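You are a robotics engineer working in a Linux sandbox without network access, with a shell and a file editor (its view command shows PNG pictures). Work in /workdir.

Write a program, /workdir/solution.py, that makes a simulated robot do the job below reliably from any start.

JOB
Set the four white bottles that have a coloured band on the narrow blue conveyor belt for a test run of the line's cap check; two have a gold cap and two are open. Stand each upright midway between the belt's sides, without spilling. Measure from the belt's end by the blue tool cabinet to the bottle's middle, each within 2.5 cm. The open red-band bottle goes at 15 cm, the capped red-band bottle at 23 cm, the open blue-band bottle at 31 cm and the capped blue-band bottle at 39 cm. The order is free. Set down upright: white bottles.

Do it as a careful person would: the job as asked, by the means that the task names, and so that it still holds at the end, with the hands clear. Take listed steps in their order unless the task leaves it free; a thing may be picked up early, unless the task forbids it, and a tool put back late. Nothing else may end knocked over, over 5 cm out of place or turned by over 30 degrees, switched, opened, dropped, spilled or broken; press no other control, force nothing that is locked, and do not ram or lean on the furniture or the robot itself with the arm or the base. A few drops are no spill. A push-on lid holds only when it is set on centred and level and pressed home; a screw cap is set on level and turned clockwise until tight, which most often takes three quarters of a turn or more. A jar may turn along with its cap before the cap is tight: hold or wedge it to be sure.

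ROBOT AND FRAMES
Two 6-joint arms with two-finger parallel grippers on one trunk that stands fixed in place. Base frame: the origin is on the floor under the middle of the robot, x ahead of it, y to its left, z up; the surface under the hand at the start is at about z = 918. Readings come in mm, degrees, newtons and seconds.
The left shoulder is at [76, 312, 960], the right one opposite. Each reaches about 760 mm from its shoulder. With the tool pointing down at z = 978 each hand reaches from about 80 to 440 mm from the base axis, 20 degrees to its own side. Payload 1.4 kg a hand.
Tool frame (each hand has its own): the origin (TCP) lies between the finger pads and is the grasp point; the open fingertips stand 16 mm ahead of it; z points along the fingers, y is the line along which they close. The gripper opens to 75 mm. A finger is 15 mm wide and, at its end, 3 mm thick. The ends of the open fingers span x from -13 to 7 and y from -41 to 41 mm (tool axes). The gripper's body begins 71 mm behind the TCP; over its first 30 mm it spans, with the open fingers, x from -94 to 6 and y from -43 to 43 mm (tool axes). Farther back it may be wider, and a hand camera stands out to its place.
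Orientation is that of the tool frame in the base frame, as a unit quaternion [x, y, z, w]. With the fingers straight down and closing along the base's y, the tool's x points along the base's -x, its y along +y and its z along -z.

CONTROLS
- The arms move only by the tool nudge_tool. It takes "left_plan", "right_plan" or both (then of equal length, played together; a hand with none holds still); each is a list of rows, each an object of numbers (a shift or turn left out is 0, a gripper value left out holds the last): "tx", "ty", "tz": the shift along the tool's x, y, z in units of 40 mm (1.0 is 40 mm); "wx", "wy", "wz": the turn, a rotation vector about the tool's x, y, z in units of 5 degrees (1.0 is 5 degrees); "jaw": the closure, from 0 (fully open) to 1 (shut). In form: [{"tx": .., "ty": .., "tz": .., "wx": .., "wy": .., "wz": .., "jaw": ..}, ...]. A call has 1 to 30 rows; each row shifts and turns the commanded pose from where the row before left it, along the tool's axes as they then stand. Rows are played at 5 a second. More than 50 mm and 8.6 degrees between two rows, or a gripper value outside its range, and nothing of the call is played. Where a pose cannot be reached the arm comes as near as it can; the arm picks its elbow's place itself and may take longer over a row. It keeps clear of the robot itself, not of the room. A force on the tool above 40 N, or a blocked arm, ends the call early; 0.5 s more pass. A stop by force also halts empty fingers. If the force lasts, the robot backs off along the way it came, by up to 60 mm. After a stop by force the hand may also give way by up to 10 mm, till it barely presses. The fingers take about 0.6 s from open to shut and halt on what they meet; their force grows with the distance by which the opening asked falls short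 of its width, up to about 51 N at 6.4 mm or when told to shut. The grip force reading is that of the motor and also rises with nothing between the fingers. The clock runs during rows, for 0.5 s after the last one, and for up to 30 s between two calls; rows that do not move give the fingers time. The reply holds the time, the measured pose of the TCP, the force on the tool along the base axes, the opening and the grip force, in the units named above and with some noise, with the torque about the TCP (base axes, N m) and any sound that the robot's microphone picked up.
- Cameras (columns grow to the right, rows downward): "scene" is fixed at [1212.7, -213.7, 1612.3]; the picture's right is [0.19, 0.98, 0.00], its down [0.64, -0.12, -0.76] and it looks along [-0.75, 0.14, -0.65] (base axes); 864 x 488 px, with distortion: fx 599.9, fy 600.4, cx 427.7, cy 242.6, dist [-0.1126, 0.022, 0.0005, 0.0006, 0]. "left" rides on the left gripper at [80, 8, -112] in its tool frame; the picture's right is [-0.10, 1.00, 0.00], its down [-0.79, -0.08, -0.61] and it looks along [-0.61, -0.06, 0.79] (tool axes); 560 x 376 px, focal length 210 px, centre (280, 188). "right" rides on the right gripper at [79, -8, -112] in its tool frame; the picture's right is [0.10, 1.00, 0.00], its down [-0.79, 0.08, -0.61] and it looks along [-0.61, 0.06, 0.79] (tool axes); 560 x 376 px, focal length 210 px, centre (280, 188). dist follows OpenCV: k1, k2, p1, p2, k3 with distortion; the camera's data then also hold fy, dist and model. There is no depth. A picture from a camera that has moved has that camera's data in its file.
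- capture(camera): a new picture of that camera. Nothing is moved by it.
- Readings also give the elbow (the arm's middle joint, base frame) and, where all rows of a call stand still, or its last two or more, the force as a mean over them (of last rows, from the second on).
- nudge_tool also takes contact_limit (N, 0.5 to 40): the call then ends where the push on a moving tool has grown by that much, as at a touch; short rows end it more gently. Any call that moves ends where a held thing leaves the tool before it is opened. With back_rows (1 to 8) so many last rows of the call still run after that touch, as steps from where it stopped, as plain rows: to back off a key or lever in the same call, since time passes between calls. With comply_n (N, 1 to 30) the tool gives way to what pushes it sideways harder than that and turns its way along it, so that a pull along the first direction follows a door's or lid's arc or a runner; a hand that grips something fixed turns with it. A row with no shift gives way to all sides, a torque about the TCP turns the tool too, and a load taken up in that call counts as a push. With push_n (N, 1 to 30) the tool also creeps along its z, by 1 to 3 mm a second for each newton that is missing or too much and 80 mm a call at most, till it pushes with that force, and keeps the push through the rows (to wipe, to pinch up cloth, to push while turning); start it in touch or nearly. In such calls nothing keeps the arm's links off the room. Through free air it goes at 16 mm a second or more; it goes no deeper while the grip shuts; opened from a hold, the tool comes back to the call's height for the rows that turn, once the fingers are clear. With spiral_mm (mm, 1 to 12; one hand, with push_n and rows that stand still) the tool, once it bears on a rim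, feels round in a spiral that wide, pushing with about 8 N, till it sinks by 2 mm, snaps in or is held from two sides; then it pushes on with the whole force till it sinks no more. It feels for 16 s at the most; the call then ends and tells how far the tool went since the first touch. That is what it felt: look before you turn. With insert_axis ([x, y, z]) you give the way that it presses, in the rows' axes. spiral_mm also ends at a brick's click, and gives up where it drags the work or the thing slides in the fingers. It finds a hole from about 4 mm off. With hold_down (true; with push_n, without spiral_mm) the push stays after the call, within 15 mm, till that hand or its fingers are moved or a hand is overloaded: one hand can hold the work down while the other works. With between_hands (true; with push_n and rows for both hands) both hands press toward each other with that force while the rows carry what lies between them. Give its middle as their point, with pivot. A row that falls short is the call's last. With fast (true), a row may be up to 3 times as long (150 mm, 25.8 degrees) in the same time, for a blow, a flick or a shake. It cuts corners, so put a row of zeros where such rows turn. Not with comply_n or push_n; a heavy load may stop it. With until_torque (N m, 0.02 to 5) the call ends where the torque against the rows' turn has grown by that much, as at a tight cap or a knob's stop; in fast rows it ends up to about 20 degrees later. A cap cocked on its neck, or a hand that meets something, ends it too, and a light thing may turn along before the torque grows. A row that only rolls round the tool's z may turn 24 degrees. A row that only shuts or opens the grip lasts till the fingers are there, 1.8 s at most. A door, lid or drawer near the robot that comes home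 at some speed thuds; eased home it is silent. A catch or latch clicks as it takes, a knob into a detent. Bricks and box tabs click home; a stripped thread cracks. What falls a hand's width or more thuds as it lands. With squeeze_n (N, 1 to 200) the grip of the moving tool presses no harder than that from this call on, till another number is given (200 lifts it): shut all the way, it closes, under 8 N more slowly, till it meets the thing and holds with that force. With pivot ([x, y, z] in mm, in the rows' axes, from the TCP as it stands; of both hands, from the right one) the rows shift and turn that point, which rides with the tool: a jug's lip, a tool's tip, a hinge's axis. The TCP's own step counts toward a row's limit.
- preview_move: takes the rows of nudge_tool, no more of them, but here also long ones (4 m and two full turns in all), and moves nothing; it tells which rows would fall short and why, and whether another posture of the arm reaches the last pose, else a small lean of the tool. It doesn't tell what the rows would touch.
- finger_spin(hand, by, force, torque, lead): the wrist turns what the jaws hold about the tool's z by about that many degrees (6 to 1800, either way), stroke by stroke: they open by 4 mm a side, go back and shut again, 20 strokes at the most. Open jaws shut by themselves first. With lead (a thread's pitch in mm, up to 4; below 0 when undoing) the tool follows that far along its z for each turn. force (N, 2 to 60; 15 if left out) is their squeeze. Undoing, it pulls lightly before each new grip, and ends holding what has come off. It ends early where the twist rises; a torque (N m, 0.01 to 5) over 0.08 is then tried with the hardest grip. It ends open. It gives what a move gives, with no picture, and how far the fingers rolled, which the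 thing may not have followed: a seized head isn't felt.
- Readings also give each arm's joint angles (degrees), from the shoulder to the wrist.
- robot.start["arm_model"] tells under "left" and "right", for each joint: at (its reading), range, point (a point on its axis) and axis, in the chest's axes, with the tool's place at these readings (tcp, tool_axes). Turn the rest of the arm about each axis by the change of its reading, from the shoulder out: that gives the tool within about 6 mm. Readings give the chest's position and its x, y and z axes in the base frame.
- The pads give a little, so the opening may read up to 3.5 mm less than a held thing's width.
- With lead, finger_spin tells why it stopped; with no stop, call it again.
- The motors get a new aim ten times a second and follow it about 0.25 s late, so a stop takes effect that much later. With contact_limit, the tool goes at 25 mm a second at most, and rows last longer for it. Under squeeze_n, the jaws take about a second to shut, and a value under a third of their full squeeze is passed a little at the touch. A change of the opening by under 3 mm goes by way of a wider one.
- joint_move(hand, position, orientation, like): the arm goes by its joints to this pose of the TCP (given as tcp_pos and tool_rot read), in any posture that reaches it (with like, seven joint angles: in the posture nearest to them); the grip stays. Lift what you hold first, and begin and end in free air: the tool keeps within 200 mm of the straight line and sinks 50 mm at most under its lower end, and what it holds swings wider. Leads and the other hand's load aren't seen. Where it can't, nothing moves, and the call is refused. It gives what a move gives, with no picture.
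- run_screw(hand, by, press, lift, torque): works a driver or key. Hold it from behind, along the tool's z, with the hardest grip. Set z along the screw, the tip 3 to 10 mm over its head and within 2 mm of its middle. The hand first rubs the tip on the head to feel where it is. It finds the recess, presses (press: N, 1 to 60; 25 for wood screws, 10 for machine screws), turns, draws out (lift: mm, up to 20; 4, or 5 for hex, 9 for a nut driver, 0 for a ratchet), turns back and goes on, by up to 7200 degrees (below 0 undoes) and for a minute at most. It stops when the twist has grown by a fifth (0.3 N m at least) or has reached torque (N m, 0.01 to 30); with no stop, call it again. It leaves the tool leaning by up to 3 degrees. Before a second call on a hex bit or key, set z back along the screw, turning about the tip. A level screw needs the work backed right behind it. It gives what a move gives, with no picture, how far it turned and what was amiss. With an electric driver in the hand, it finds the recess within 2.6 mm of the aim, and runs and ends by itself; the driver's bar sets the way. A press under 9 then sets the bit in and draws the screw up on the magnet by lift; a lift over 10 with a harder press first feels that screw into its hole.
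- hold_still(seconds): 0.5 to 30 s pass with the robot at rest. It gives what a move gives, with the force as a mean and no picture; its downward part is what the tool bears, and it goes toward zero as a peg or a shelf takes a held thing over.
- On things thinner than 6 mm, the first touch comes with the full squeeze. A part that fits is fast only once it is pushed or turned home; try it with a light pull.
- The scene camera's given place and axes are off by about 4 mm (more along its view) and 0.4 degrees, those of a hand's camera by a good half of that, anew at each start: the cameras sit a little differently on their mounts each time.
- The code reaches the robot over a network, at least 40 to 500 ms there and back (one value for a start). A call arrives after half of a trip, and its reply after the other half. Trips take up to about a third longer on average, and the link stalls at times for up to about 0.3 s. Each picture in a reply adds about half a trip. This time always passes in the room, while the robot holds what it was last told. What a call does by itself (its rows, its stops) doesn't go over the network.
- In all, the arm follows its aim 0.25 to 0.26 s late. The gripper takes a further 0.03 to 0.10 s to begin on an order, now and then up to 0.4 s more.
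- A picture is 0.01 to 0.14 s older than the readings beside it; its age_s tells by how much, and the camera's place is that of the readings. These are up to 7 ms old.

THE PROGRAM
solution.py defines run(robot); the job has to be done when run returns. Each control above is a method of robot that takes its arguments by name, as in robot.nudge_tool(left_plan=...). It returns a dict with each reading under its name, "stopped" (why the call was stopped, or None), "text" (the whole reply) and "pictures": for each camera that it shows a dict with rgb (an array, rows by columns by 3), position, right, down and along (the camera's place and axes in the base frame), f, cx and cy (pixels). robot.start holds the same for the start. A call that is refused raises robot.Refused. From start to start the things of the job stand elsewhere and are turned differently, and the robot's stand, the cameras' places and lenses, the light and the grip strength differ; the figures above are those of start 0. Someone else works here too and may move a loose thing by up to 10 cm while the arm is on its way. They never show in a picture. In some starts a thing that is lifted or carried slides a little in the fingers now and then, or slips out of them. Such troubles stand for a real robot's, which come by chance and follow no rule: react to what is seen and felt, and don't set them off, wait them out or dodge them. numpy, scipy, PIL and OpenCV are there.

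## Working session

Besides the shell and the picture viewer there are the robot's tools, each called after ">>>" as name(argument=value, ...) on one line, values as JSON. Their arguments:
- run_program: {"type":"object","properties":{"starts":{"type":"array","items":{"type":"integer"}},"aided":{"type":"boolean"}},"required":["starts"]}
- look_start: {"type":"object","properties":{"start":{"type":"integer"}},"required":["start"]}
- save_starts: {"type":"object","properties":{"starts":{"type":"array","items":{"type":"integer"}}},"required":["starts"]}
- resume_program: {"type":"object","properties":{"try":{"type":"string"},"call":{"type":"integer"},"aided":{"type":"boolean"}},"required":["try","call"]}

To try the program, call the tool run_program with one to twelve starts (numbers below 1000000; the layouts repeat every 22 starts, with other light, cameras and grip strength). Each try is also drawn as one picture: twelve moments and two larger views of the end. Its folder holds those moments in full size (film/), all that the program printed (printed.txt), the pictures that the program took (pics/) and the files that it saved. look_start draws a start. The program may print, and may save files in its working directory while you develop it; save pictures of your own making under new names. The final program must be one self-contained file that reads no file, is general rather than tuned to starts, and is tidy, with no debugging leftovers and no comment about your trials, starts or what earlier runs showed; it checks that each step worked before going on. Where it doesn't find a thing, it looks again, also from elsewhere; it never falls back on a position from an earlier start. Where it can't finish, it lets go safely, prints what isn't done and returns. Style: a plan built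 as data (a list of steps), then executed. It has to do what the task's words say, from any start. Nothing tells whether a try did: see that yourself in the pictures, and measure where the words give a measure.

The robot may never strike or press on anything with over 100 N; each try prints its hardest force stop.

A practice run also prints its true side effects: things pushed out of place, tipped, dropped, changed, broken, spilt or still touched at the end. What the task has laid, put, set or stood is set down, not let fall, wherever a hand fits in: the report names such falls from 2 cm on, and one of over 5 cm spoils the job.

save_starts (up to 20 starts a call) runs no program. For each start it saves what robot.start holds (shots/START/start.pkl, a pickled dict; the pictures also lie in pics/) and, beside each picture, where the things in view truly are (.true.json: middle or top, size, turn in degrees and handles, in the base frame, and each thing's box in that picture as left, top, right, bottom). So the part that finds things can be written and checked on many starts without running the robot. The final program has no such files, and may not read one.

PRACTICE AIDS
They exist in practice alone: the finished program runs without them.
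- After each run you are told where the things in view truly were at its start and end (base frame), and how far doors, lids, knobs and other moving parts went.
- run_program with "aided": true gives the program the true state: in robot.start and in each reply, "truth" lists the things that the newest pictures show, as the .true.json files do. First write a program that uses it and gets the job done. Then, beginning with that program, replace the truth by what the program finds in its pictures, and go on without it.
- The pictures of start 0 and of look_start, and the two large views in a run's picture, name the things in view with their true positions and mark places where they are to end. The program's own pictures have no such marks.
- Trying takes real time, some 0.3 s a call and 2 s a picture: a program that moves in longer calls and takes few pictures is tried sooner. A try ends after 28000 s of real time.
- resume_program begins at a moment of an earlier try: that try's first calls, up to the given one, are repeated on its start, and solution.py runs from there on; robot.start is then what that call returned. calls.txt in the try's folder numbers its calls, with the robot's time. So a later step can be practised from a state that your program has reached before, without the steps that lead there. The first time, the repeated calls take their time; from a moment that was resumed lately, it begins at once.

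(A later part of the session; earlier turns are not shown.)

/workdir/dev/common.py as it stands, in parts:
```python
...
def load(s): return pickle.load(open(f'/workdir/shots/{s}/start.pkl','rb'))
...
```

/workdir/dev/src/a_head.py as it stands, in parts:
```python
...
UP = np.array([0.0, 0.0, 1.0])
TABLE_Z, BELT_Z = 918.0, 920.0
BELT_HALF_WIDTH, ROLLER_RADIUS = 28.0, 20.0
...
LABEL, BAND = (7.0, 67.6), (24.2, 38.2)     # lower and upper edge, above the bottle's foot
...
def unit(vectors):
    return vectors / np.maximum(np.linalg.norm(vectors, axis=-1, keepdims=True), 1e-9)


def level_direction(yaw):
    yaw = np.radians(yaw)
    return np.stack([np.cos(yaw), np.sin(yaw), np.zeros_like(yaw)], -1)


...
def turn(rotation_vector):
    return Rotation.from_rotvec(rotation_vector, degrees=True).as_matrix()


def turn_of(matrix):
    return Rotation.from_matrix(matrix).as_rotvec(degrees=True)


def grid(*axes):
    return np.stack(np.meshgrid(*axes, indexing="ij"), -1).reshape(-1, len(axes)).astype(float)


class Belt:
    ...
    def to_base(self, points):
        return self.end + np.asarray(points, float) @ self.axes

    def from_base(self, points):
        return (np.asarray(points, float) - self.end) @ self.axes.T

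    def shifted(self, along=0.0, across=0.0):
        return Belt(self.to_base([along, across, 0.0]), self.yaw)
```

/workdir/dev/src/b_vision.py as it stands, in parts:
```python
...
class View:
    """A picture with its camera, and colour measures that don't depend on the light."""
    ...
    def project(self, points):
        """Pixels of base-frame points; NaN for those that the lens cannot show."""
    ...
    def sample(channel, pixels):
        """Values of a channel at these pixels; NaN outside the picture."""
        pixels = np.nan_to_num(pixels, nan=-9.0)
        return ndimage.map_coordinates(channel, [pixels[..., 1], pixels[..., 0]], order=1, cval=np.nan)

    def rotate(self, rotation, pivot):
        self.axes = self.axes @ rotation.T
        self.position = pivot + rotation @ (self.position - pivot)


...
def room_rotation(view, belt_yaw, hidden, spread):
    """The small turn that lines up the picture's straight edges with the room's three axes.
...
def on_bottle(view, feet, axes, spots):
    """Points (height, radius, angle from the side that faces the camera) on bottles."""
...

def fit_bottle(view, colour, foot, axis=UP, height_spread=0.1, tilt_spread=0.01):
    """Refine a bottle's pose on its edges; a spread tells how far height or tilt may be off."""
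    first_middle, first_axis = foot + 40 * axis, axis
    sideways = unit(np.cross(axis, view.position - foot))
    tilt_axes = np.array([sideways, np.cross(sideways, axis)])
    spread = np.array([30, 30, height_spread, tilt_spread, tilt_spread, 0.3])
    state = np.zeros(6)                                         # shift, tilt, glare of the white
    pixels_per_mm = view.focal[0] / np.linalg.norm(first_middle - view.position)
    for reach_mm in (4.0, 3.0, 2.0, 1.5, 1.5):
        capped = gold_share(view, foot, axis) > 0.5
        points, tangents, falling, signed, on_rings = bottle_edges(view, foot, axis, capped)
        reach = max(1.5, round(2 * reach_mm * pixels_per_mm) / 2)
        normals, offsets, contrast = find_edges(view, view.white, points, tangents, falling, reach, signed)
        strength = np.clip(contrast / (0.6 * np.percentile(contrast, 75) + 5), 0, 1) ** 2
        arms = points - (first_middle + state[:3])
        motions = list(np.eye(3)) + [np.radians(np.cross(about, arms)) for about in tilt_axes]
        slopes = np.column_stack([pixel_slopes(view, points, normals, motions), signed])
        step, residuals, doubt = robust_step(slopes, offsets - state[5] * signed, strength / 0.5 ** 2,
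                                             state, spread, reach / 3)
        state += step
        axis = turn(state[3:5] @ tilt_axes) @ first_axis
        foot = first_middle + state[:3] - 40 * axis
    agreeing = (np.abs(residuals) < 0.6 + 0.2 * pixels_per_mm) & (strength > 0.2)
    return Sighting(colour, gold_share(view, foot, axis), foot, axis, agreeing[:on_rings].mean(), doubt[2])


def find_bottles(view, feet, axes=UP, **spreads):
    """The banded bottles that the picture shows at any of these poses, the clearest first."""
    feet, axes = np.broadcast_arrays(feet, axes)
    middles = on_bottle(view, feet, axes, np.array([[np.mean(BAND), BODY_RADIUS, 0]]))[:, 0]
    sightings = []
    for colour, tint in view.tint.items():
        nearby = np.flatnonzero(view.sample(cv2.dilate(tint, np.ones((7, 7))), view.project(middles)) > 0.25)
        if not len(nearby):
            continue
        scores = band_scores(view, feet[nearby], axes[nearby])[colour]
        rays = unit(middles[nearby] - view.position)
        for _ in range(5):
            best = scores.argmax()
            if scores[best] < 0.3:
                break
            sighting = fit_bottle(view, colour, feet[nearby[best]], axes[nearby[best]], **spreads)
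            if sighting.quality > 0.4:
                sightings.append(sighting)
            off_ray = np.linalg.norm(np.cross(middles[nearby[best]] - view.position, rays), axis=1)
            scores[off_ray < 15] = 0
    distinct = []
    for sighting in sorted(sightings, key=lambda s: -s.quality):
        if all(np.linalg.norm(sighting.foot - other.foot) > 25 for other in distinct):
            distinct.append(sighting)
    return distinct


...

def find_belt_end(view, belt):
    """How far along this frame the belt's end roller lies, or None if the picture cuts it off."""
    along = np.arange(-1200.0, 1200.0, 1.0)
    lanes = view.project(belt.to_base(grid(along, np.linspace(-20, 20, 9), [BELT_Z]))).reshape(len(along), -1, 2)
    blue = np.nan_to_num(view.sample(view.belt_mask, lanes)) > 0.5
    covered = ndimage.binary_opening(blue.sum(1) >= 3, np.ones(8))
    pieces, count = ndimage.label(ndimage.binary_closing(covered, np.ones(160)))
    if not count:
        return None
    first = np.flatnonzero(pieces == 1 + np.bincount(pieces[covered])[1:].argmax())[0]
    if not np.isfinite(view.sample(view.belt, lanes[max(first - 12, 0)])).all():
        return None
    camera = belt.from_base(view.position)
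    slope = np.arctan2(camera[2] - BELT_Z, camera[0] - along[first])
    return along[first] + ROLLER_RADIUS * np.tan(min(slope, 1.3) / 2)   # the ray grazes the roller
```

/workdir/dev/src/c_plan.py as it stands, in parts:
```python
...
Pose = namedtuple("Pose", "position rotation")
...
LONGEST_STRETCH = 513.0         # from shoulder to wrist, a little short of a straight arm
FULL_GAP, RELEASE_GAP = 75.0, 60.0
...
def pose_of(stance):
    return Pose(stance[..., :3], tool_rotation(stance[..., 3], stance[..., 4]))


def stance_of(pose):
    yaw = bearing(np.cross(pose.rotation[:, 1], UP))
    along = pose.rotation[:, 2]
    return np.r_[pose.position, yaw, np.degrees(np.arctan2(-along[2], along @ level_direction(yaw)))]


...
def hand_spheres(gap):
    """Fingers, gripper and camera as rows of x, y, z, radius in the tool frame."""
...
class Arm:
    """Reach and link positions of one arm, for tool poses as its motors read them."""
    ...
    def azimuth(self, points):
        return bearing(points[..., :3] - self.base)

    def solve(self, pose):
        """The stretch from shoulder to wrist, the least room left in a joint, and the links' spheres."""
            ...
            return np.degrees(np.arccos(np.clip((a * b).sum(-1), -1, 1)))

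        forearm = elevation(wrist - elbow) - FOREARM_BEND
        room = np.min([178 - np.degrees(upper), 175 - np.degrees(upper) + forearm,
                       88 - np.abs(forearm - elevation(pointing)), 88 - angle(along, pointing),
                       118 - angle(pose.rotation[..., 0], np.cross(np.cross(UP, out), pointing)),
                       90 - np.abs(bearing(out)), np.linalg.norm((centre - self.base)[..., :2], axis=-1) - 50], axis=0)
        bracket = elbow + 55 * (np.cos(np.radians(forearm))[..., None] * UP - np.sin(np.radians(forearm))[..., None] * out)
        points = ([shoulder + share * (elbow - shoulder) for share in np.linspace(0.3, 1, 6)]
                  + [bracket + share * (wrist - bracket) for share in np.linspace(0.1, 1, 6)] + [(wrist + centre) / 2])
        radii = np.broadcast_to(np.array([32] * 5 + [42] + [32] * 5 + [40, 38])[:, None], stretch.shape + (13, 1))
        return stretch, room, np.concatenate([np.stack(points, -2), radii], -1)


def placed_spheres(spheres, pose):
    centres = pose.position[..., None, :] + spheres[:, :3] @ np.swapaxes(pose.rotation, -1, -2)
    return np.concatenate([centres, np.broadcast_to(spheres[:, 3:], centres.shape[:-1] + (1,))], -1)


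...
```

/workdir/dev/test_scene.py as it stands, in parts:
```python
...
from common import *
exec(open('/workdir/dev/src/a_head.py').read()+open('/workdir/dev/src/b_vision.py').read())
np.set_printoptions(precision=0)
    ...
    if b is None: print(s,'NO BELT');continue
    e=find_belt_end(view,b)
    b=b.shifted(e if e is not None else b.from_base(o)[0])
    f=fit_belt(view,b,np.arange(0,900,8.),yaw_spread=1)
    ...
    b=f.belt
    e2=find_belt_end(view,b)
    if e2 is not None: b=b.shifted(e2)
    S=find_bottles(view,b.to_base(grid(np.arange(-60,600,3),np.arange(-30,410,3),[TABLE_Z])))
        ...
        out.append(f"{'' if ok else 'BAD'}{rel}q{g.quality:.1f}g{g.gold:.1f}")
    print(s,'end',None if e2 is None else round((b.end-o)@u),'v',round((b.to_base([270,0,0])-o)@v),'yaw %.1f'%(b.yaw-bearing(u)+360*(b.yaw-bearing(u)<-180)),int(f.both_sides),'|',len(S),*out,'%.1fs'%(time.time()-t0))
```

```bash
cd /workdir && python - <<'EOF'
s=open('dev/src/c_plan.py').read()
s=s.replace("np.linspace(0.3, 1, 6)]","np.linspace(0.5, 1, 5)]").replace("[32] * 5 + [42] + [32] * 5 + [40, 38])[:, None], stretch.shape + (13, 1))","[32] * 4 + [42] + [32] * 5 + [40, 38])[:, None], stretch.shape + (12, 1))")
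open('dev/src/c_plan.py','w').write(s)
EOF
python dev/test_plan.py
```

```text
0 right start [ 496. -297. 1034.    1.   62.] base [400. 620.] 4 4 2.5s
    bc [315. 328.] grip (59.0, 2.0) pitch 32.5 yaw 20 -30 aim -6 stretch 485 clr 31.0 23.0 carry 37 0.6s
    ro [208. 135.] grip (59.0, 2.0) pitch 27.5 yaw -30 12 aim 0 stretch 492 clr 28.0 29.0 carry 37 0.3s
    rc [257. 286.] grip (50.0, 3.0) pitch 32.5 yaw 0 6 aim 0 stretch 481 clr 36.0 23.0 carry 37 0.3s
    bo [482. 184.] grip (85.0, 0.0) pitch 27.5 yaw -20 -6 aim -6 stretch 459 clr 33.0 19.0 carry 37 0.2s
1 right start [ 496. -297. 1034.    1.   62.] base [400. 620.] 4 4 2.2s
    bc [290. 278.] grip (59.0, 2.0) pitch 32.5 yaw 30 -30 aim -6 stretch 486 clr 27.0 23.0 carry 37 0.2s
    rc [209. 319.] grip (50.0, 3.0) pitch 35.0 yaw 0 0 aim -6 stretch 492 clr 40.0 37.0 carry 37 0.2s
    bo [457. 257.] grip (50.0, 3.0) pitch 32.5 yaw -30 -6 aim -6 stretch 467 clr 32.0 17.0 carry 37 0.3s
    ro [148. 233.] grip (85.0, 0.0) pitch 20.0 yaw 0 -24 aim -6 stretch 488 clr 35.0 25.0 carry 37 0.3s
2 right start [ 498. -298. 1038.    0.   61.] base [350. 620.] 4 4 3.6s
    ro [ 39. 151.] grip (50.0, 3.0) pitch 32.5 yaw -20 18 aim 0 stretch 497 clr 32.0 28.0 carry 92 4.3s
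    rc [165. 285.] grip (50.0, 3.0) pitch 35.0 yaw -70 12 aim 0 stretch 483 clr 29.0 23.0 carry 37 3.8s
    bc [220. 247.] grip (59.0, 2.0) pitch 35.0 yaw 0 -30 aim -6 stretch 495 clr 47.0 23.0 carry 37 0.3s
    bo [396. 178.] grip (50.0, 3.0) pitch 32.5 yaw 0 -6 aim -6 stretch 462 clr 32.0 11.0 carry 37 0.2s
3 right start [ 171. -535. 1037.   -1.   90.] base [300. 620.] 4 4 2.3s
    bc [269. 278.] grip (85.0, 0.0) pitch 35.0 yaw -60 -24 aim -6 stretch 501 clr 21.0 26.0 carry 62 0.6s
    bo [403. 110.] grip (50.0, 3.0) pitch 37.5 yaw -10 -24 aim -6 stretch 493 clr 33.0 23.0 carry 37 0.4s
    rc [204. 307.] grip (50.0, 3.0) pitch 30.0 yaw 0 -24 aim -6 stretch 469 clr 39.0 23.0 carry 37 0.7s
    ro [170. 240.] grip (59.0, 2.0) pitch 30.0 yaw 0 -30 aim -6 stretch 494 clr 35.0 24.0 carry 37 0.2s
4 left start [ 306.  298. 1032.   -0.   90.] base [200. 620.] 4 4 2.5s
    bc [325. 311.] grip (59.0, 2.0) pitch 32.5 yaw 30 -12 aim -6 stretch 490 clr 30.0 23.0 carry 62 1.2s
    bo [359. 237.] grip (50.0, 3.0) pitch 32.5 yaw 0 -12 aim -6 stretch 471 clr 32.0 23.0 carry 37 0.3s
    rc [217. 355.] grip (50.0, 3.0) pitch 32.5 yaw -30 -18 aim -6 stretch 468 clr 40.0 23.0 carry 37 0.3s
    ro [ 86. 222.] grip (50.0, 3.0) pitch 35.0 yaw 0 -30 aim -6 stretch 494 clr 38.0 23.0 carry 37 0.3s
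5 right start [ 237. -463. 1035.   -0.   90.] base [420. 576.] 4 4 3.3s
    bc [233. 238.] grip (59.0, 2.0) pitch 30.0 yaw 20 -30 aim -6 stretch 437 clr 35.0 22.0 carry 37 0.1s
    ro [149. 222.] grip (50.0, 3.0) pitch 35.0 yaw 30 12 aim 0 stretch 487 clr 38.0 28.0 carry 37 0.2s
    rc [164. 356.] grip (50.0, 3.0) pitch 42.5 yaw 0 12 aim 0 stretch 490 clr 39.0 22.0 carry 37 0.2s
    bo [426. 178.] grip (59.0, 2.0) pitch 35.0 yaw 0 -12 aim -6 stretch 446 clr 47.0 13.0 carry 37 0.3s
6 right start [ 497. -298. 1038.    1.   61.] base [520. 575.] 4 4 2.2s
    bc [372. 322.] grip (50.0, 3.0) pitch 37.5 yaw -10 -30 aim -6 stretch 474 clr 32.0 14.0 carry 37 0.3s
    rc [174. 300.] grip (50.0, 3.0) pitch 35.0 yaw -30 0 aim -6 stretch 494 clr 34.0 33.0 carry 37 0.6s
    bo [404. 238.] grip (50.0, 3.0) pitch 32.5 yaw 0 -18 aim -6 stretch 462 clr 32.0 17.0 carry 37 0.3s
    ro [156. 238.] grip (85.0, 0.0) pitch 17.5 yaw 0 -30 aim -6 stretch 504 clr 29.0 24.0 carry 37 0.2s
7 right start [ 496. -298. 1036.    0.   61.] base [350. 620.] 4 4 1.9s
    ro [157. 192.] grip (50.0, 3.0) pitch 32.5 yaw -20 18 aim 0 stretch 497 clr 32.0 28.0 carry 37 0.2s
    rc [249. 355.] grip (50.0, 3.0) pitch 35.0 yaw -20 12 aim 0 stretch 483 clr 40.0 23.0 carry 37 0.3s
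    bc [301. 251.] grip (59.0, 2.0) pitch 35.0 yaw 0 -30 aim -6 stretch 495 clr 47.0 23.0 carry 37 0.4s
    bo [409. 150.] grip (50.0, 3.0) pitch 32.5 yaw 0 -6 aim -6 stretch 462 clr 32.0 11.0 carry 37 0.3s
8 left start [ 306.  300. 1033.   -1.   90.] base [400. 620.] 4 4 2.3s
    ro [122. 215.] grip (59.0, 2.0) pitch 27.5 yaw -30 12 aim 0 stretch 492 clr 28.0 29.0 carry 37 0.2s
    rc [234. 291.] grip (50.0, 3.0) pitch 32.5 yaw -70 6 aim 0 stretch 481 clr 27.0 23.0 carry 37 0.2s
    bc [302. 263.] grip (59.0, 2.0) pitch 32.5 yaw 0 -30 aim -6 stretch 485 clr 41.0 23.0 carry 37 0.2s
    bo [472. 163.] grip (59.0, 2.0) pitch 30.0 yaw 0 -6 aim -6 stretch 460 clr 28.0 14.0 carry 37 0.3s
9 right start [ 497. -300. 1037.    0.   61.] base [400. 620.] 4 4 2.9s
    bc [309. 283.] grip (59.0, 2.0) pitch 32.5 yaw 0 -30 aim -6 stretch 486 clr 47.0 23.0 carry 37 0.3s
    ro [ 35. 217.] grip (59.0, 2.0) pitch 27.5 yaw 0 12 aim 0 stretch 492 clr 28.0 29.0 carry 62 1.9s
    rc [193. 254.] grip (50.0, 3.0) pitch 32.5 yaw 0 6 aim 0 stretch 481 clr 32.0 23.0 carry 37 0.3s
    bo [396. 143.] grip (50.0, 3.0) pitch 32.5 yaw 0 -6 aim -6 stretch 467 clr 32.0 12.0 carry 37 0.2s
10 right start [ 497. -302. 1038.    0.   61.] base [350. 620.] 4 4 3.1s
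    rc [175. 359.] grip (50.0, 3.0) pitch 37.5 yaw 0 0 aim -6 stretch 491 clr 40.0 39.0 carry 37 0.4s
    bo [334. 115.] grip (50.0, 3.0) pitch 35.0 yaw 20 18 aim 0 stretch 478 clr 38.0 29.0 carry 37 0.3s
    bc [314. 312.] grip (59.0, 2.0) pitch 37.5 yaw 0 -12 aim -6 stretch 486 clr 49.0 9.0 carry 37 0.5s
    ro [ 98. 245.] grip (59.0, 2.0) pitch 27.5 yaw 0 -30 aim -6 stretch 498 clr 28.0 22.0 carry 37 0.2s
11 left start [ 306.  302. 1033.    0.   90.] base [200. 620.] 4 4 2.4s
    bc [278. 360.] grip (59.0, 2.0) pitch 32.5 yaw 30 -12 aim -6 stretch 490 clr 37.0 23.0 carry 62 1.6s
    bo [392. 237.] grip (50.0, 3.0) pitch 35.0 yaw 0 -12 aim -6 stretch 481 clr 38.0 23.0 carry 37 0.5s
    rc [256. 296.] grip (50.0, 3.0) pitch 32.5 yaw 0 -18 aim -6 stretch 468 clr 40.0 23.0 carry 37 0.4s
    ro [ 32. 258.] grip (50.0, 3.0) pitch 35.0 yaw 0 -30 aim -6 stretch 494 clr 38.0 23.0 carry 37 0.3s
12 right start [ 496. -298. 1035.    0.   61.] base [300. 620.] 4 4 2.3s
    bc [283. 260.] grip (59.0, 2.0) pitch 35.0 yaw 0 -24 aim -6 stretch 491 clr 46.0 23.0 carry 37 0.3s
    rc [176. 362.] grip (50.0, 3.0) pitch 40.0 yaw 0 0 aim -6 stretch 493 clr 39.0 41.0 carry 37 0.3s
    bo [459. 189.] grip (59.0, 2.0) pitch 37.5 yaw 0 0 aim -6 stretch 482 clr 36.0 19.0 carry 37 0.2s
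    ro [130. 182.] grip (59.0, 2.0) pitch 30.0 yaw 0 -30 aim -6 stretch 494 clr 35.0 24.0 carry 37 0.1s
13 left start [ 239.  461. 1034.    0.   90.] base [ 81. 575.] 4 4 3.2s
    bc [423. 345.] grip (59.0, 2.0) pitch 32.5 yaw 30 -6 aim -6 stretch 491 clr 32.0 23.0 carry 62 1.1s
    bo [492. 221.] grip (59.0, 2.0) pitch 35.0 yaw -30 -30 aim -6 stretch 492 clr 29.0 27.0 carry 37 0.4s
    rc [297. 346.] grip (50.0, 3.0) pitch 42.5 yaw 0 -30 aim -6 stretch 495 clr 39.0 24.0 carry 37 0.6s
    ro [136. 219.] grip (50.0, 3.0) pitch 37.5 yaw 0 -18 aim -6 stretch 449 clr 40.0 23.0 carry 37 0.3s
14 right start [ 494. -302. 1035.   -0.   62.] base [400. 620.] 4 4 2.9s
    ro [165. 226.] grip (59.0, 2.0) pitch 27.5 yaw -20 12 aim 0 stretch 492 clr 28.0 29.0 carry 37 0.2s
    rc [272. 353.] grip (50.0, 3.0) pitch 35.0 yaw 10 6 aim 0 stretch 491 clr 37.0 23.0 carry 37 0.3s
    bc [367. 295.] grip (59.0, 2.0) pitch 32.5 yaw 0 -30 aim -6 stretch 485 clr 37.0 23.0 carry 37 0.3s
    bo [469. 270.] grip (50.0, 3.0) pitch 32.5 yaw -40 -6 aim -6 stretch 467 clr 24.0 12.0 carry 37 0.1s
15 right start [ 497. -302. 1035.   -0.   61.] base [350. 620.] 4 4 2.9s
    bc [264. 290.] grip (59.0, 2.0) pitch 35.0 yaw 0 -30 aim -6 stretch 495 clr 38.0 23.0 carry 37 0.2s
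    ro [119.  90.] grip (50.0, 3.0) pitch 32.5 yaw 30 18 aim 0 stretch 497 clr 29.0 28.0 carry 37 1.1s
    rc [160. 292.] grip (50.0, 3.0) pitch 35.0 yaw 0 12 aim 0 stretch 483 clr 40.0 23.0 carry 37 0.8s
    bo [404. 246.] grip (50.0, 3.0) pitch 32.5 yaw 0 -6 aim -6 stretch 462 clr 32.0 11.0 carry 37 0.2s
16 right start [ 496. -303. 1034.   -0.   62.] base [400. 620.] 4 4 2.1s
    bc [349. 363.] grip (59.0, 2.0) pitch 32.5 yaw -30 -30 aim -6 stretch 485 clr 41.0 23.0 carry 37 0.3s
    ro [121. 131.] grip (59.0, 2.0) pitch 27.5 yaw 20 12 aim 0 stretch 492 clr 28.0 29.0 carry 37 0.2s
    rc [214. 304.] grip (50.0, 3.0) pitch 32.5 yaw 0 6 aim 0 stretch 481 clr 40.0 23.0 carry 37 0.2s
    bo [448. 159.] grip (50.0, 3.0) pitch 32.5 yaw 0 -6 aim -6 stretch 467 clr 32.0 12.0 carry 37 0.3s
17 right start [ 496. -303. 1036.   -0.   61.] base [300. 620.] 4 4 2.0s
    bc [254. 325.] grip (59.0, 2.0) pitch 32.5 yaw -10 -30 aim -6 stretch 491 clr 44.0 22.0 carry 92 0.8s
    rc [232. 238.] grip (50.0, 3.0) pitch 40.0 yaw -50 0 aim -6 stretch 494 clr 31.0 41.0 carry 37 0.1s
    bo [311. 212.] grip (59.0, 2.0) pitch 37.5 yaw 0 0 aim -6 stretch 482 clr 49.0 19.0 carry 37 0.2s
    ro [ 72. 127.] grip (59.0, 2.0) pitch 30.0 yaw -20 -30 aim -6 stretch 494 clr 32.0 24.0 carry 37 0.3s
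18 left start [ 306.  301. 1033.   -0.   90.] base [400. 620.] 4 4 2.1s
    bc [285. 257.] grip (59.0, 2.0) pitch 32.5 yaw 0 -30 aim -6 stretch 485 clr 41.0 23.0 carry 37 0.4s
    rc [111. 234.] grip (50.0, 3.0) pitch 35.0 yaw 0 0 aim -6 stretch 492 clr 38.0 37.0 carry 37 0.4s
    ro [ 49. 143.] grip (85.0, 0.0) pitch 20.0 yaw 0 -24 aim -6 stretch 488 clr 35.0 25.0 carry 37 0.4s
    bo [397. 131.] grip (50.0, 3.0) pitch 32.5 yaw 0 -6 aim -6 stretch 467 clr 32.0 17.0 carry 37 0.4s
19 right start [ 238. -461. 1034.   -0.   90.] base [450. 670.] 4 4 2.4s
    ro [135. 251.] grip (85.0, -5.0) pitch 15.0 yaw 0 0 aim 7 stretch 508 clr 23.0 25.0 carry 37 0.7s
    rc [304. 349.] grip (85.0, 0.0) pitch 17.5 yaw -40 0 aim 0 stretch 496 clr 31.0 18.0 carry 37 0.3s
    bc [371. 299.] grip (85.0, 0.0) pitch 17.5 yaw 0 -30 aim -6 stretch 492 clr 42.0 25.0 carry 37 0.4s
    bo [461. 246.] grip (85.0, 0.0) pitch 20.0 yaw -30 -12 aim -6 stretch 489 clr 32.0 19.0 carry 37 0.4s
20 right start [ 499. -299. 1036.    0.   61.] base [400. 620.] 4 4 2.5s
    bc [274. 325.] grip (59.0, 2.0) pitch 32.5 yaw 0 -30 aim -6 stretch 485 clr 49.0 23.0 carry 37 0.1s
    ro [ 67. 165.] grip (59.0, 2.0) pitch 27.5 yaw -30 12 aim 0 stretch 492 clr 28.0 29.0 carry 62 1.1s
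    rc [187. 240.] grip (50.0, 3.0) pitch 32.5 yaw 0 6 aim 0 stretch 481 clr 32.0 23.0 carry 37 0.2s
    bo [419. 150.] grip (50.0, 3.0) pitch 32.5 yaw 0 -6 aim -6 stretch 467 clr 32.0 12.0 carry 37 0.2s
21 right start [ 497. -301. 1038.    0.   61.] base [300. 620.] 4 4 2.1s
    rc [222. 356.] grip (50.0, 3.0) pitch 40.0 yaw -10 6 aim -6 stretch 494 clr 36.0 39.0 carry 92 0.9s
    bc [311. 306.] grip (59.0, 2.0) pitch 35.0 yaw 0 -24 aim -6 stretch 491 clr 49.0 23.0 carry 37 0.2s
    bo [501. 263.] grip (59.0, 2.0) pitch 37.5 yaw -70 0 aim -6 stretch 482 clr 12.0 19.0 carry 37 0.2s
    ro [185. 185.] grip (59.0, 2.0) pitch 30.0 yaw 0 -30 aim -6 stretch 494 clr 35.0 24.0 carry 37 0.3s
```

```bash
cd /workdir && python - <<'EOF'
s=open('dev/src/b_vision.py').read()
old=s[s.index('def fit_bottle('):s.index('    pixels_per_mm = view.focal[0]')]
new='''def fit_bottle(view, colour, foot, axis, level, height_spread, tilt_spread):
    """Refine a bottle's pose on its edges. Its foot is expected at `level`, give or take the spread."""
    first_middle, first_axis = np.r_[foot[:2], level] + 40 * axis, axis
    sideways = unit(np.cross(axis, view.position - foot))
    tilt_axes = np.array([sideways, np.cross(sideways, axis)])
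    spread = np.array([30, 30, height_spread, tilt_spread, tilt_spread, 0.3])
    state = np.array([0, 0, foot[2] - level, 0, 0, 0])          # shift, tilt, glare of the white
'''
s=s.replace(old,new)
old=s[s.index('def find_bottles('):s.index('    middles = on_bottle(view, feet, axes, np.array([[np.mean(BAND)')]
new='''def find_bottles(view, feet, axes=UP, height_spread=0.1, tilt_spread=0.01):
    """The banded bottles that the picture shows at any of these poses, the clearest first."""
    lifts = np.array([0.0, -height_spread, height_spread] if height_spread > 1 else [0.0])
    levels = np.tile(feet[:, 2], len(lifts))
    axes = np.tile(np.broadcast_to(axes, feet.shape), (len(lifts), 1))
    feet = np.vstack([feet + lift * UP for lift in lifts])
'''
s=s.replace(old,new)
s=s.replace("            sighting = fit_bottle(view, colour, feet[nearby[best]], axes[nearby[best]], **spreads)\n",
"            index = nearby[best]\n            sighting = fit_bottle(view, colour, feet[index], axes[index], levels[index], height_spread, tilt_spread)\n")
s=s.replace("np.cross(middles[nearby[best]] - view.position, rays)","np.cross(middles[index] - view.position, rays)")
old=s[s.index('def find_belt_end('):]
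new='''def find_belt_end(view, belt):
    """How far along this frame the end roller lies, and whether the picture really shows that end."""
    along = np.arange(-1200.0, 1200.0, 1.0)
    lanes = view.project(belt.to_base(grid(along, np.linspace(-20, 20, 9), [BELT_Z]))).reshape(len(along), -1, 2)
    blue = np.nan_to_num(view.sample(view.belt_mask, lanes)) > 0.5
    covered = ndimage.binary_opening(blue.sum(1) >= 3, np.ones(8))
    if not covered.any():
        return 0.0, False
    pieces = ndimage.label(ndimage.binary_closing(covered, np.ones(160)) | covered)[0]
    first = np.flatnonzero(pieces == np.bincount(pieces[covered]).argmax())[0]
    camera = belt.from_base(view.position)
    slope = min(np.arctan2(camera[2] - BELT_Z, camera[0] - along[first]), 1.3)  # the ray grazes the roller
    shown = np.isfinite(view.sample(view.belt, lanes[max(first - 12, 0)])).all()
    return along[first] + ROLLER_RADIUS * np.tan(slope / 2), shown
'''
s=s.replace(old,new)
open('dev/src/b_vision.py','w').write(s)
s=open('dev/test_scene.py').read()
s=s.replace("e=find_belt_end(view,b)\n    b=b.shifted(e if e is not None else b.from_base(o)[0])","e,shown=find_belt_end(view,b)\n    b=b.shifted(e)").replace("e2=find_belt_end(view,b)\n    if e2 is not None: b=b.shifted(e2)","e2,shown=find_belt_end(view,b)\n    b=b.shifted(e2)").replace("None if e2 is None else round((b.end-o)@u)","round((b.end-o)@u),int(shown)")
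open('dev/test_scene.py','w').write(s)
EOF
python dev/test_scene.py 0 12 18 24 29 35
cat > dev/src/d_hand.py <<'EOF'


# ---------------------------------------------------------------- moving the hand

class Setback(Exception):
    """A step didn't work out, so the robot has to look again and plan anew."""


BRISK, CAREFUL, SLOW = 26.0, 14.0, 6.0                  # the most that one row shifts the hand
ROW_KEYS = ("tx", "ty", "tz", "wx", "wy", "wz")
REST = [{"tx": 0.0}]


class Hand:
    """One arm. Its pose is the motors' reading, corrected by what its camera shows of the room."""

    def __init__(self, robot, side):
        self.robot, self.side, self.reply = robot, side, robot.start
        self.arm = Arm(robot.start, side)
        self.twist, self.twist_spread, self.height_error = np.eye(3), 3.0, 0.0
        self.command = self.reading

    @property
    def reading(self):
        return Pose(np.array(self.reply[f"{self.side}_tcp_pos"], float),
                    Rotation.from_quat(self.reply[f"{self.side}_tool_rot"]).as_matrix())

    @property
    def pose(self):
        return Pose(self.reading.position - self.height_error * UP, self.reading.rotation @ self.twist)

    @property
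    def stance(self):
        return stance_of(self.pose)

    @property
    def gap(self):
        return self.reply[f"{self.side}_finger_gap"]

    def spheres(self):
        """The hand and the arm as they stand now."""
        return np.vstack([placed_spheres(hand_spheres(self.gap), self.pose), self.arm.solve(self.reading)[2]])

    def play(self, rows, **options):
        self.reply = self.robot.nudge_tool(**{f"{self.side}_plan": rows}, **options)
        if self.reply["stopped"]:
            self.command = self.reading
            raise Setback(f"the move was stopped ({self.reply['stopped']})")

    def drive(self, command, pace):
        """Take the commanded pose to a new one, starting and ending gently."""
        shift = command.position - self.command.position
        rotation = turn_of(self.command.rotation.T @ command.rotation)
        count = np.clip(np.ceil(1.5 * max(np.linalg.norm(shift), 5 * np.linalg.norm(rotation)) / pace), 2, 28)
        shares = (1 - np.cos(np.linspace(0, np.pi, int(count) + 1))) / 2
        rows = []
        for done, share in zip(shares, np.diff(shares)):
            local_shift = shift @ self.command.rotation @ turn(done * rotation)
            rows.append(dict(zip(ROW_KEYS, (share * np.r_[local_shift / 40, rotation / 5]).tolist())))
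        self.command = command
        self.play(rows + REST * 2)

    def move(self, stance, pace):
        """Go straight to a stance, allowing for the way the soft arm now trails its command."""
        goal, now = pose_of(stance), self.pose
        position = self.command.position + goal.position - now.position
        rotation = goal.rotation @ now.rotation.T @ self.command.rotation
        beyond_reach = max(self.arm.solve(Pose(position, rotation))[0] - LONGEST_STRETCH - 2, 0)
        self.drive(Pose(position - beyond_reach * level_direction(self.arm.azimuth(position)), rotation), pace)
        if np.linalg.norm(self.reading.position - self.command.position) > 55:
            raise Setback("the arm doesn't follow its command")

    def shift(self, offset, pace):
        self.drive(Pose(self.command.position + offset, self.command.rotation), pace)

    def settle(self, stance, tolerance):
        """Correct the command until the readings show the hand in this stance."""
        for _ in range(5):
            error = self.stance - stance
            if np.hypot(*error[:2]) < tolerance and abs(error[2]) < 2 * tolerance and np.abs(error[3:]).max() < 1.5:
                return
            self.move(stance, SLOW)

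    def open_to(self, gap):
        self.play([{"jaw": 1 - gap / FULL_GAP}] + REST * 3)

    def shut(self):
        self.play([{"jaw": 1.0}] + REST * 3, squeeze_n=30)

    def view(self, belt_yaw):
        """A new picture of the hand's camera; the room's straight edges tell how the hand truly points."""
        view = View(self.robot.capture(camera=self.side)["pictures"][self.side])
        position, rotation = self.reading
        view.rotate(rotation @ self.twist @ rotation.T, position)
        own_points = placed_spheres(hand_spheres(self.gap + 8), self.pose)[:-2, :3]
        self.correct_height(view, self.height_error, again=True)
        correction = room_rotation(view, belt_yaw, own_points, self.twist_spread)
        view.rotate(correction, self.pose.position)
        self.twist, self.twist_spread = rotation.T @ correction @ rotation @ self.twist, 1.0
        return view
EOF
grep -n "" dev/src/c_plan.py | sed -n 40,62p; python - <<'EOF'
import pickle,numpy as np
L=pickle.load(open('/workdir/runs/005_start12/log.pkl','rb'))
r=L[1][2];print(r.keys());print(r['text'])
print(L[0][2].keys())
c=[x for x in L if x[0]=='cap'][0][2];print({k:v for k,v in c['pictures']['right'].items() if k!='rgb'})
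EOF
```

```text
0 end -3 1 v -4 yaw -0.3 1 | 4 [0. 2.]q1.0g0.0 [0. 3.]q1.0g1.0 [1. 3.]q0.9g1.0 [1. 2.]q0.7g0.0 1.0s
12 end 2 1 v -4 yaw 0.6 1 | 5 [-0.  2.]q1.0g1.0 [0. 2.]q1.0g0.0 [1. 2.]q1.0g1.0 [1. 1.]q0.9g0.0 BAD[ 2. 52.]q0.5g0.0 0.7s
18 end -39 1 v -1 yaw -0.0 1 | 4 BAD[5. 5.]q1.0g1.0 [11.  5.]q1.0g1.0 BAD[3. 3.]q1.0g0.0 [14.  2.]q1.0g0.0 0.7s
24 end -14 0 v -5 yaw -0.1 1 | 4 [4. 1.]q1.0g0.0 [3. 1.]q0.9g1.0 [4. 1.]q0.9g0.0 [4. 1.]q0.9g1.0 0.6s
29 end -11 0 v -1 yaw -0.3 1 | 4 [-2. -4.]q1.0g1.0 [-2. -3.]q1.0g1.0 [-3. -2.]q1.0g0.0 [ 0. -2.]q0.9g0.0 0.5s
35 end -4 0 v -12 yaw 0.1 1 | 4 [-0.  2.]q0.9g0.0 [-0.  2.]q0.9g1.0 [1. 1.]q0.9g0.0 [-0.  1.]q0.8g1.0 0.5s
40:
41:def backed_off(stance, back, up):
42:    moved = np.array(stance, float)
43:    moved[..., :3] += np.asarray(up)[..., None] * UP - back * level_direction(moved[..., 3])
44:    return moved
45:
46:
47:def hand_spheres(gap):
48:    """Fingers, gripper and camera as rows of x, y, z, radius in the tool frame."""
49:    fingers = [(x, side * (gap / 2 + thickness - 3), z, 4)
50:               for side in (-1, 1)
51:               for z, thickness, xs in ((13, 4, (3, -9)), (-8, 8, (3, -18)), (-28, 14, (3, -16, -35)),
52:                                        (-48, 20, (3, -24, -50)), (-68, 24, (3, -22, -46, -70)))
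53:               for x in xs]
54:    body = [(x, y, -88, 21) for x in (-14, -44, -74) for y in (-30, 0, 30)]
55:    camera = [(x, 0, -123, 13) for x in (5, 25, 45, 65)] + [(86, y, -120, 14) for y in (-8, 8)]
56:    return np.array(fingers + body + camera + [(-44, 0, -125, 34), (-44, 0, -160, 36), (-105, 0, -166, 38)], float)
57:
58:
59:def bottle_spheres(foot, axis):
60:    rim = unit(np.cross(axis, level_direction(np.arange(15.0, 360.0, 60.0))))
61:    return np.array([np.r_[foot + 5 * axis + 13 * out, 5] for out in rim]
62:                    + [np.r_[foot + height * axis, BODY_RADIUS] for height in (20, 40, 60, 80)])
dict_keys(['stopped', 'text', 't', 'left_tcp_pos', 'left_tool_rot', 'left_ft_force', 'left_wrist_torque', 'left_finger_gap', 'left_grasp_force', 'left_joint angles', 'left_elbow', 'right_tcp_pos', 'right_tool_rot', 'right_ft_force', 'right_wrist_torque', 'right_finger_gap', 'right_grasp_force', 'right_joint angles', 'right_elbow', "right joints allow a turn about the tool's z of", 'chest position', 'chest axes', 'truth', 'pictures'])
t: 1.5
left_tcp_pos: [237.6, 460.9, 1033.6]
left_tool_rot: [-0.002, 1.0, -0.002, 0.002]
left_ft_force: [0.7, -0.2, -0.3]
left_wrist_torque: [0.0, -0.01, -0.02]
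left_finger_gap: 75.0
left_grasp_force: 0.1
left_joint angles: [-36.2, 1.5, 0.0, 90.8, 87.7, 89.7, -35.9]
left_elbow: [82.3, 317.7, 1225.0]
right_tcp_pos: [466.0, -296.9, 1102.0]
right_tool_rot: [-0.003, 0.97, 0.002, 0.243]
right_ft_force: [-1.7, -0.9, -2.9]
right_wrist_torque: [0.0, -0.08, 0.08]
right_finger_gap: 75.1
right_grasp_force: 0.1
right_joint angles: [0.3, 20.9, 0.0, 52.4, 78.6, 89.8, 0.0]
right_elbow: [169.3, -298.9, 1207.2]
right joints allow a turn about the tool's z of: [120.0, -120.0]
chest position: [0.0, -0.0, 960.2]
chest axes: [[1.0, 0.0, 0.0], [0.0, 1.0, 0.0], [0.0, 0.0, 1.0]]
dict_keys(['stopped', 'text', 't', 'left_tcp_pos', 'left_tool_rot', 'left_ft_force', 'left_wrist_torque', 'left_finger_gap', 'left_grasp_force', 'left_joint angles', 'left_elbow', 'right_tcp_pos', 'right_tool_rot', 'right_ft_force', 'right_wrist_torque', 'right_finger_gap', 'right_grasp_force', 'right_joint angles', 'right_elbow', 'chest position', 'chest axes', 'truth', 'pictures', 'arm_model'])
{'position': array([ 156.1, -263. , 1098. ]), 'right': array([-0.4861,  0.8698, -0.0838]), 'down': array([-0.1244,  0.0261,  0.9919]), 'along': array([0.865 , 0.4926, 0.0956]), 'f': 209.9, 'cx': 280.0, 'cy': 188.0, 'age_s': 0.051}
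```

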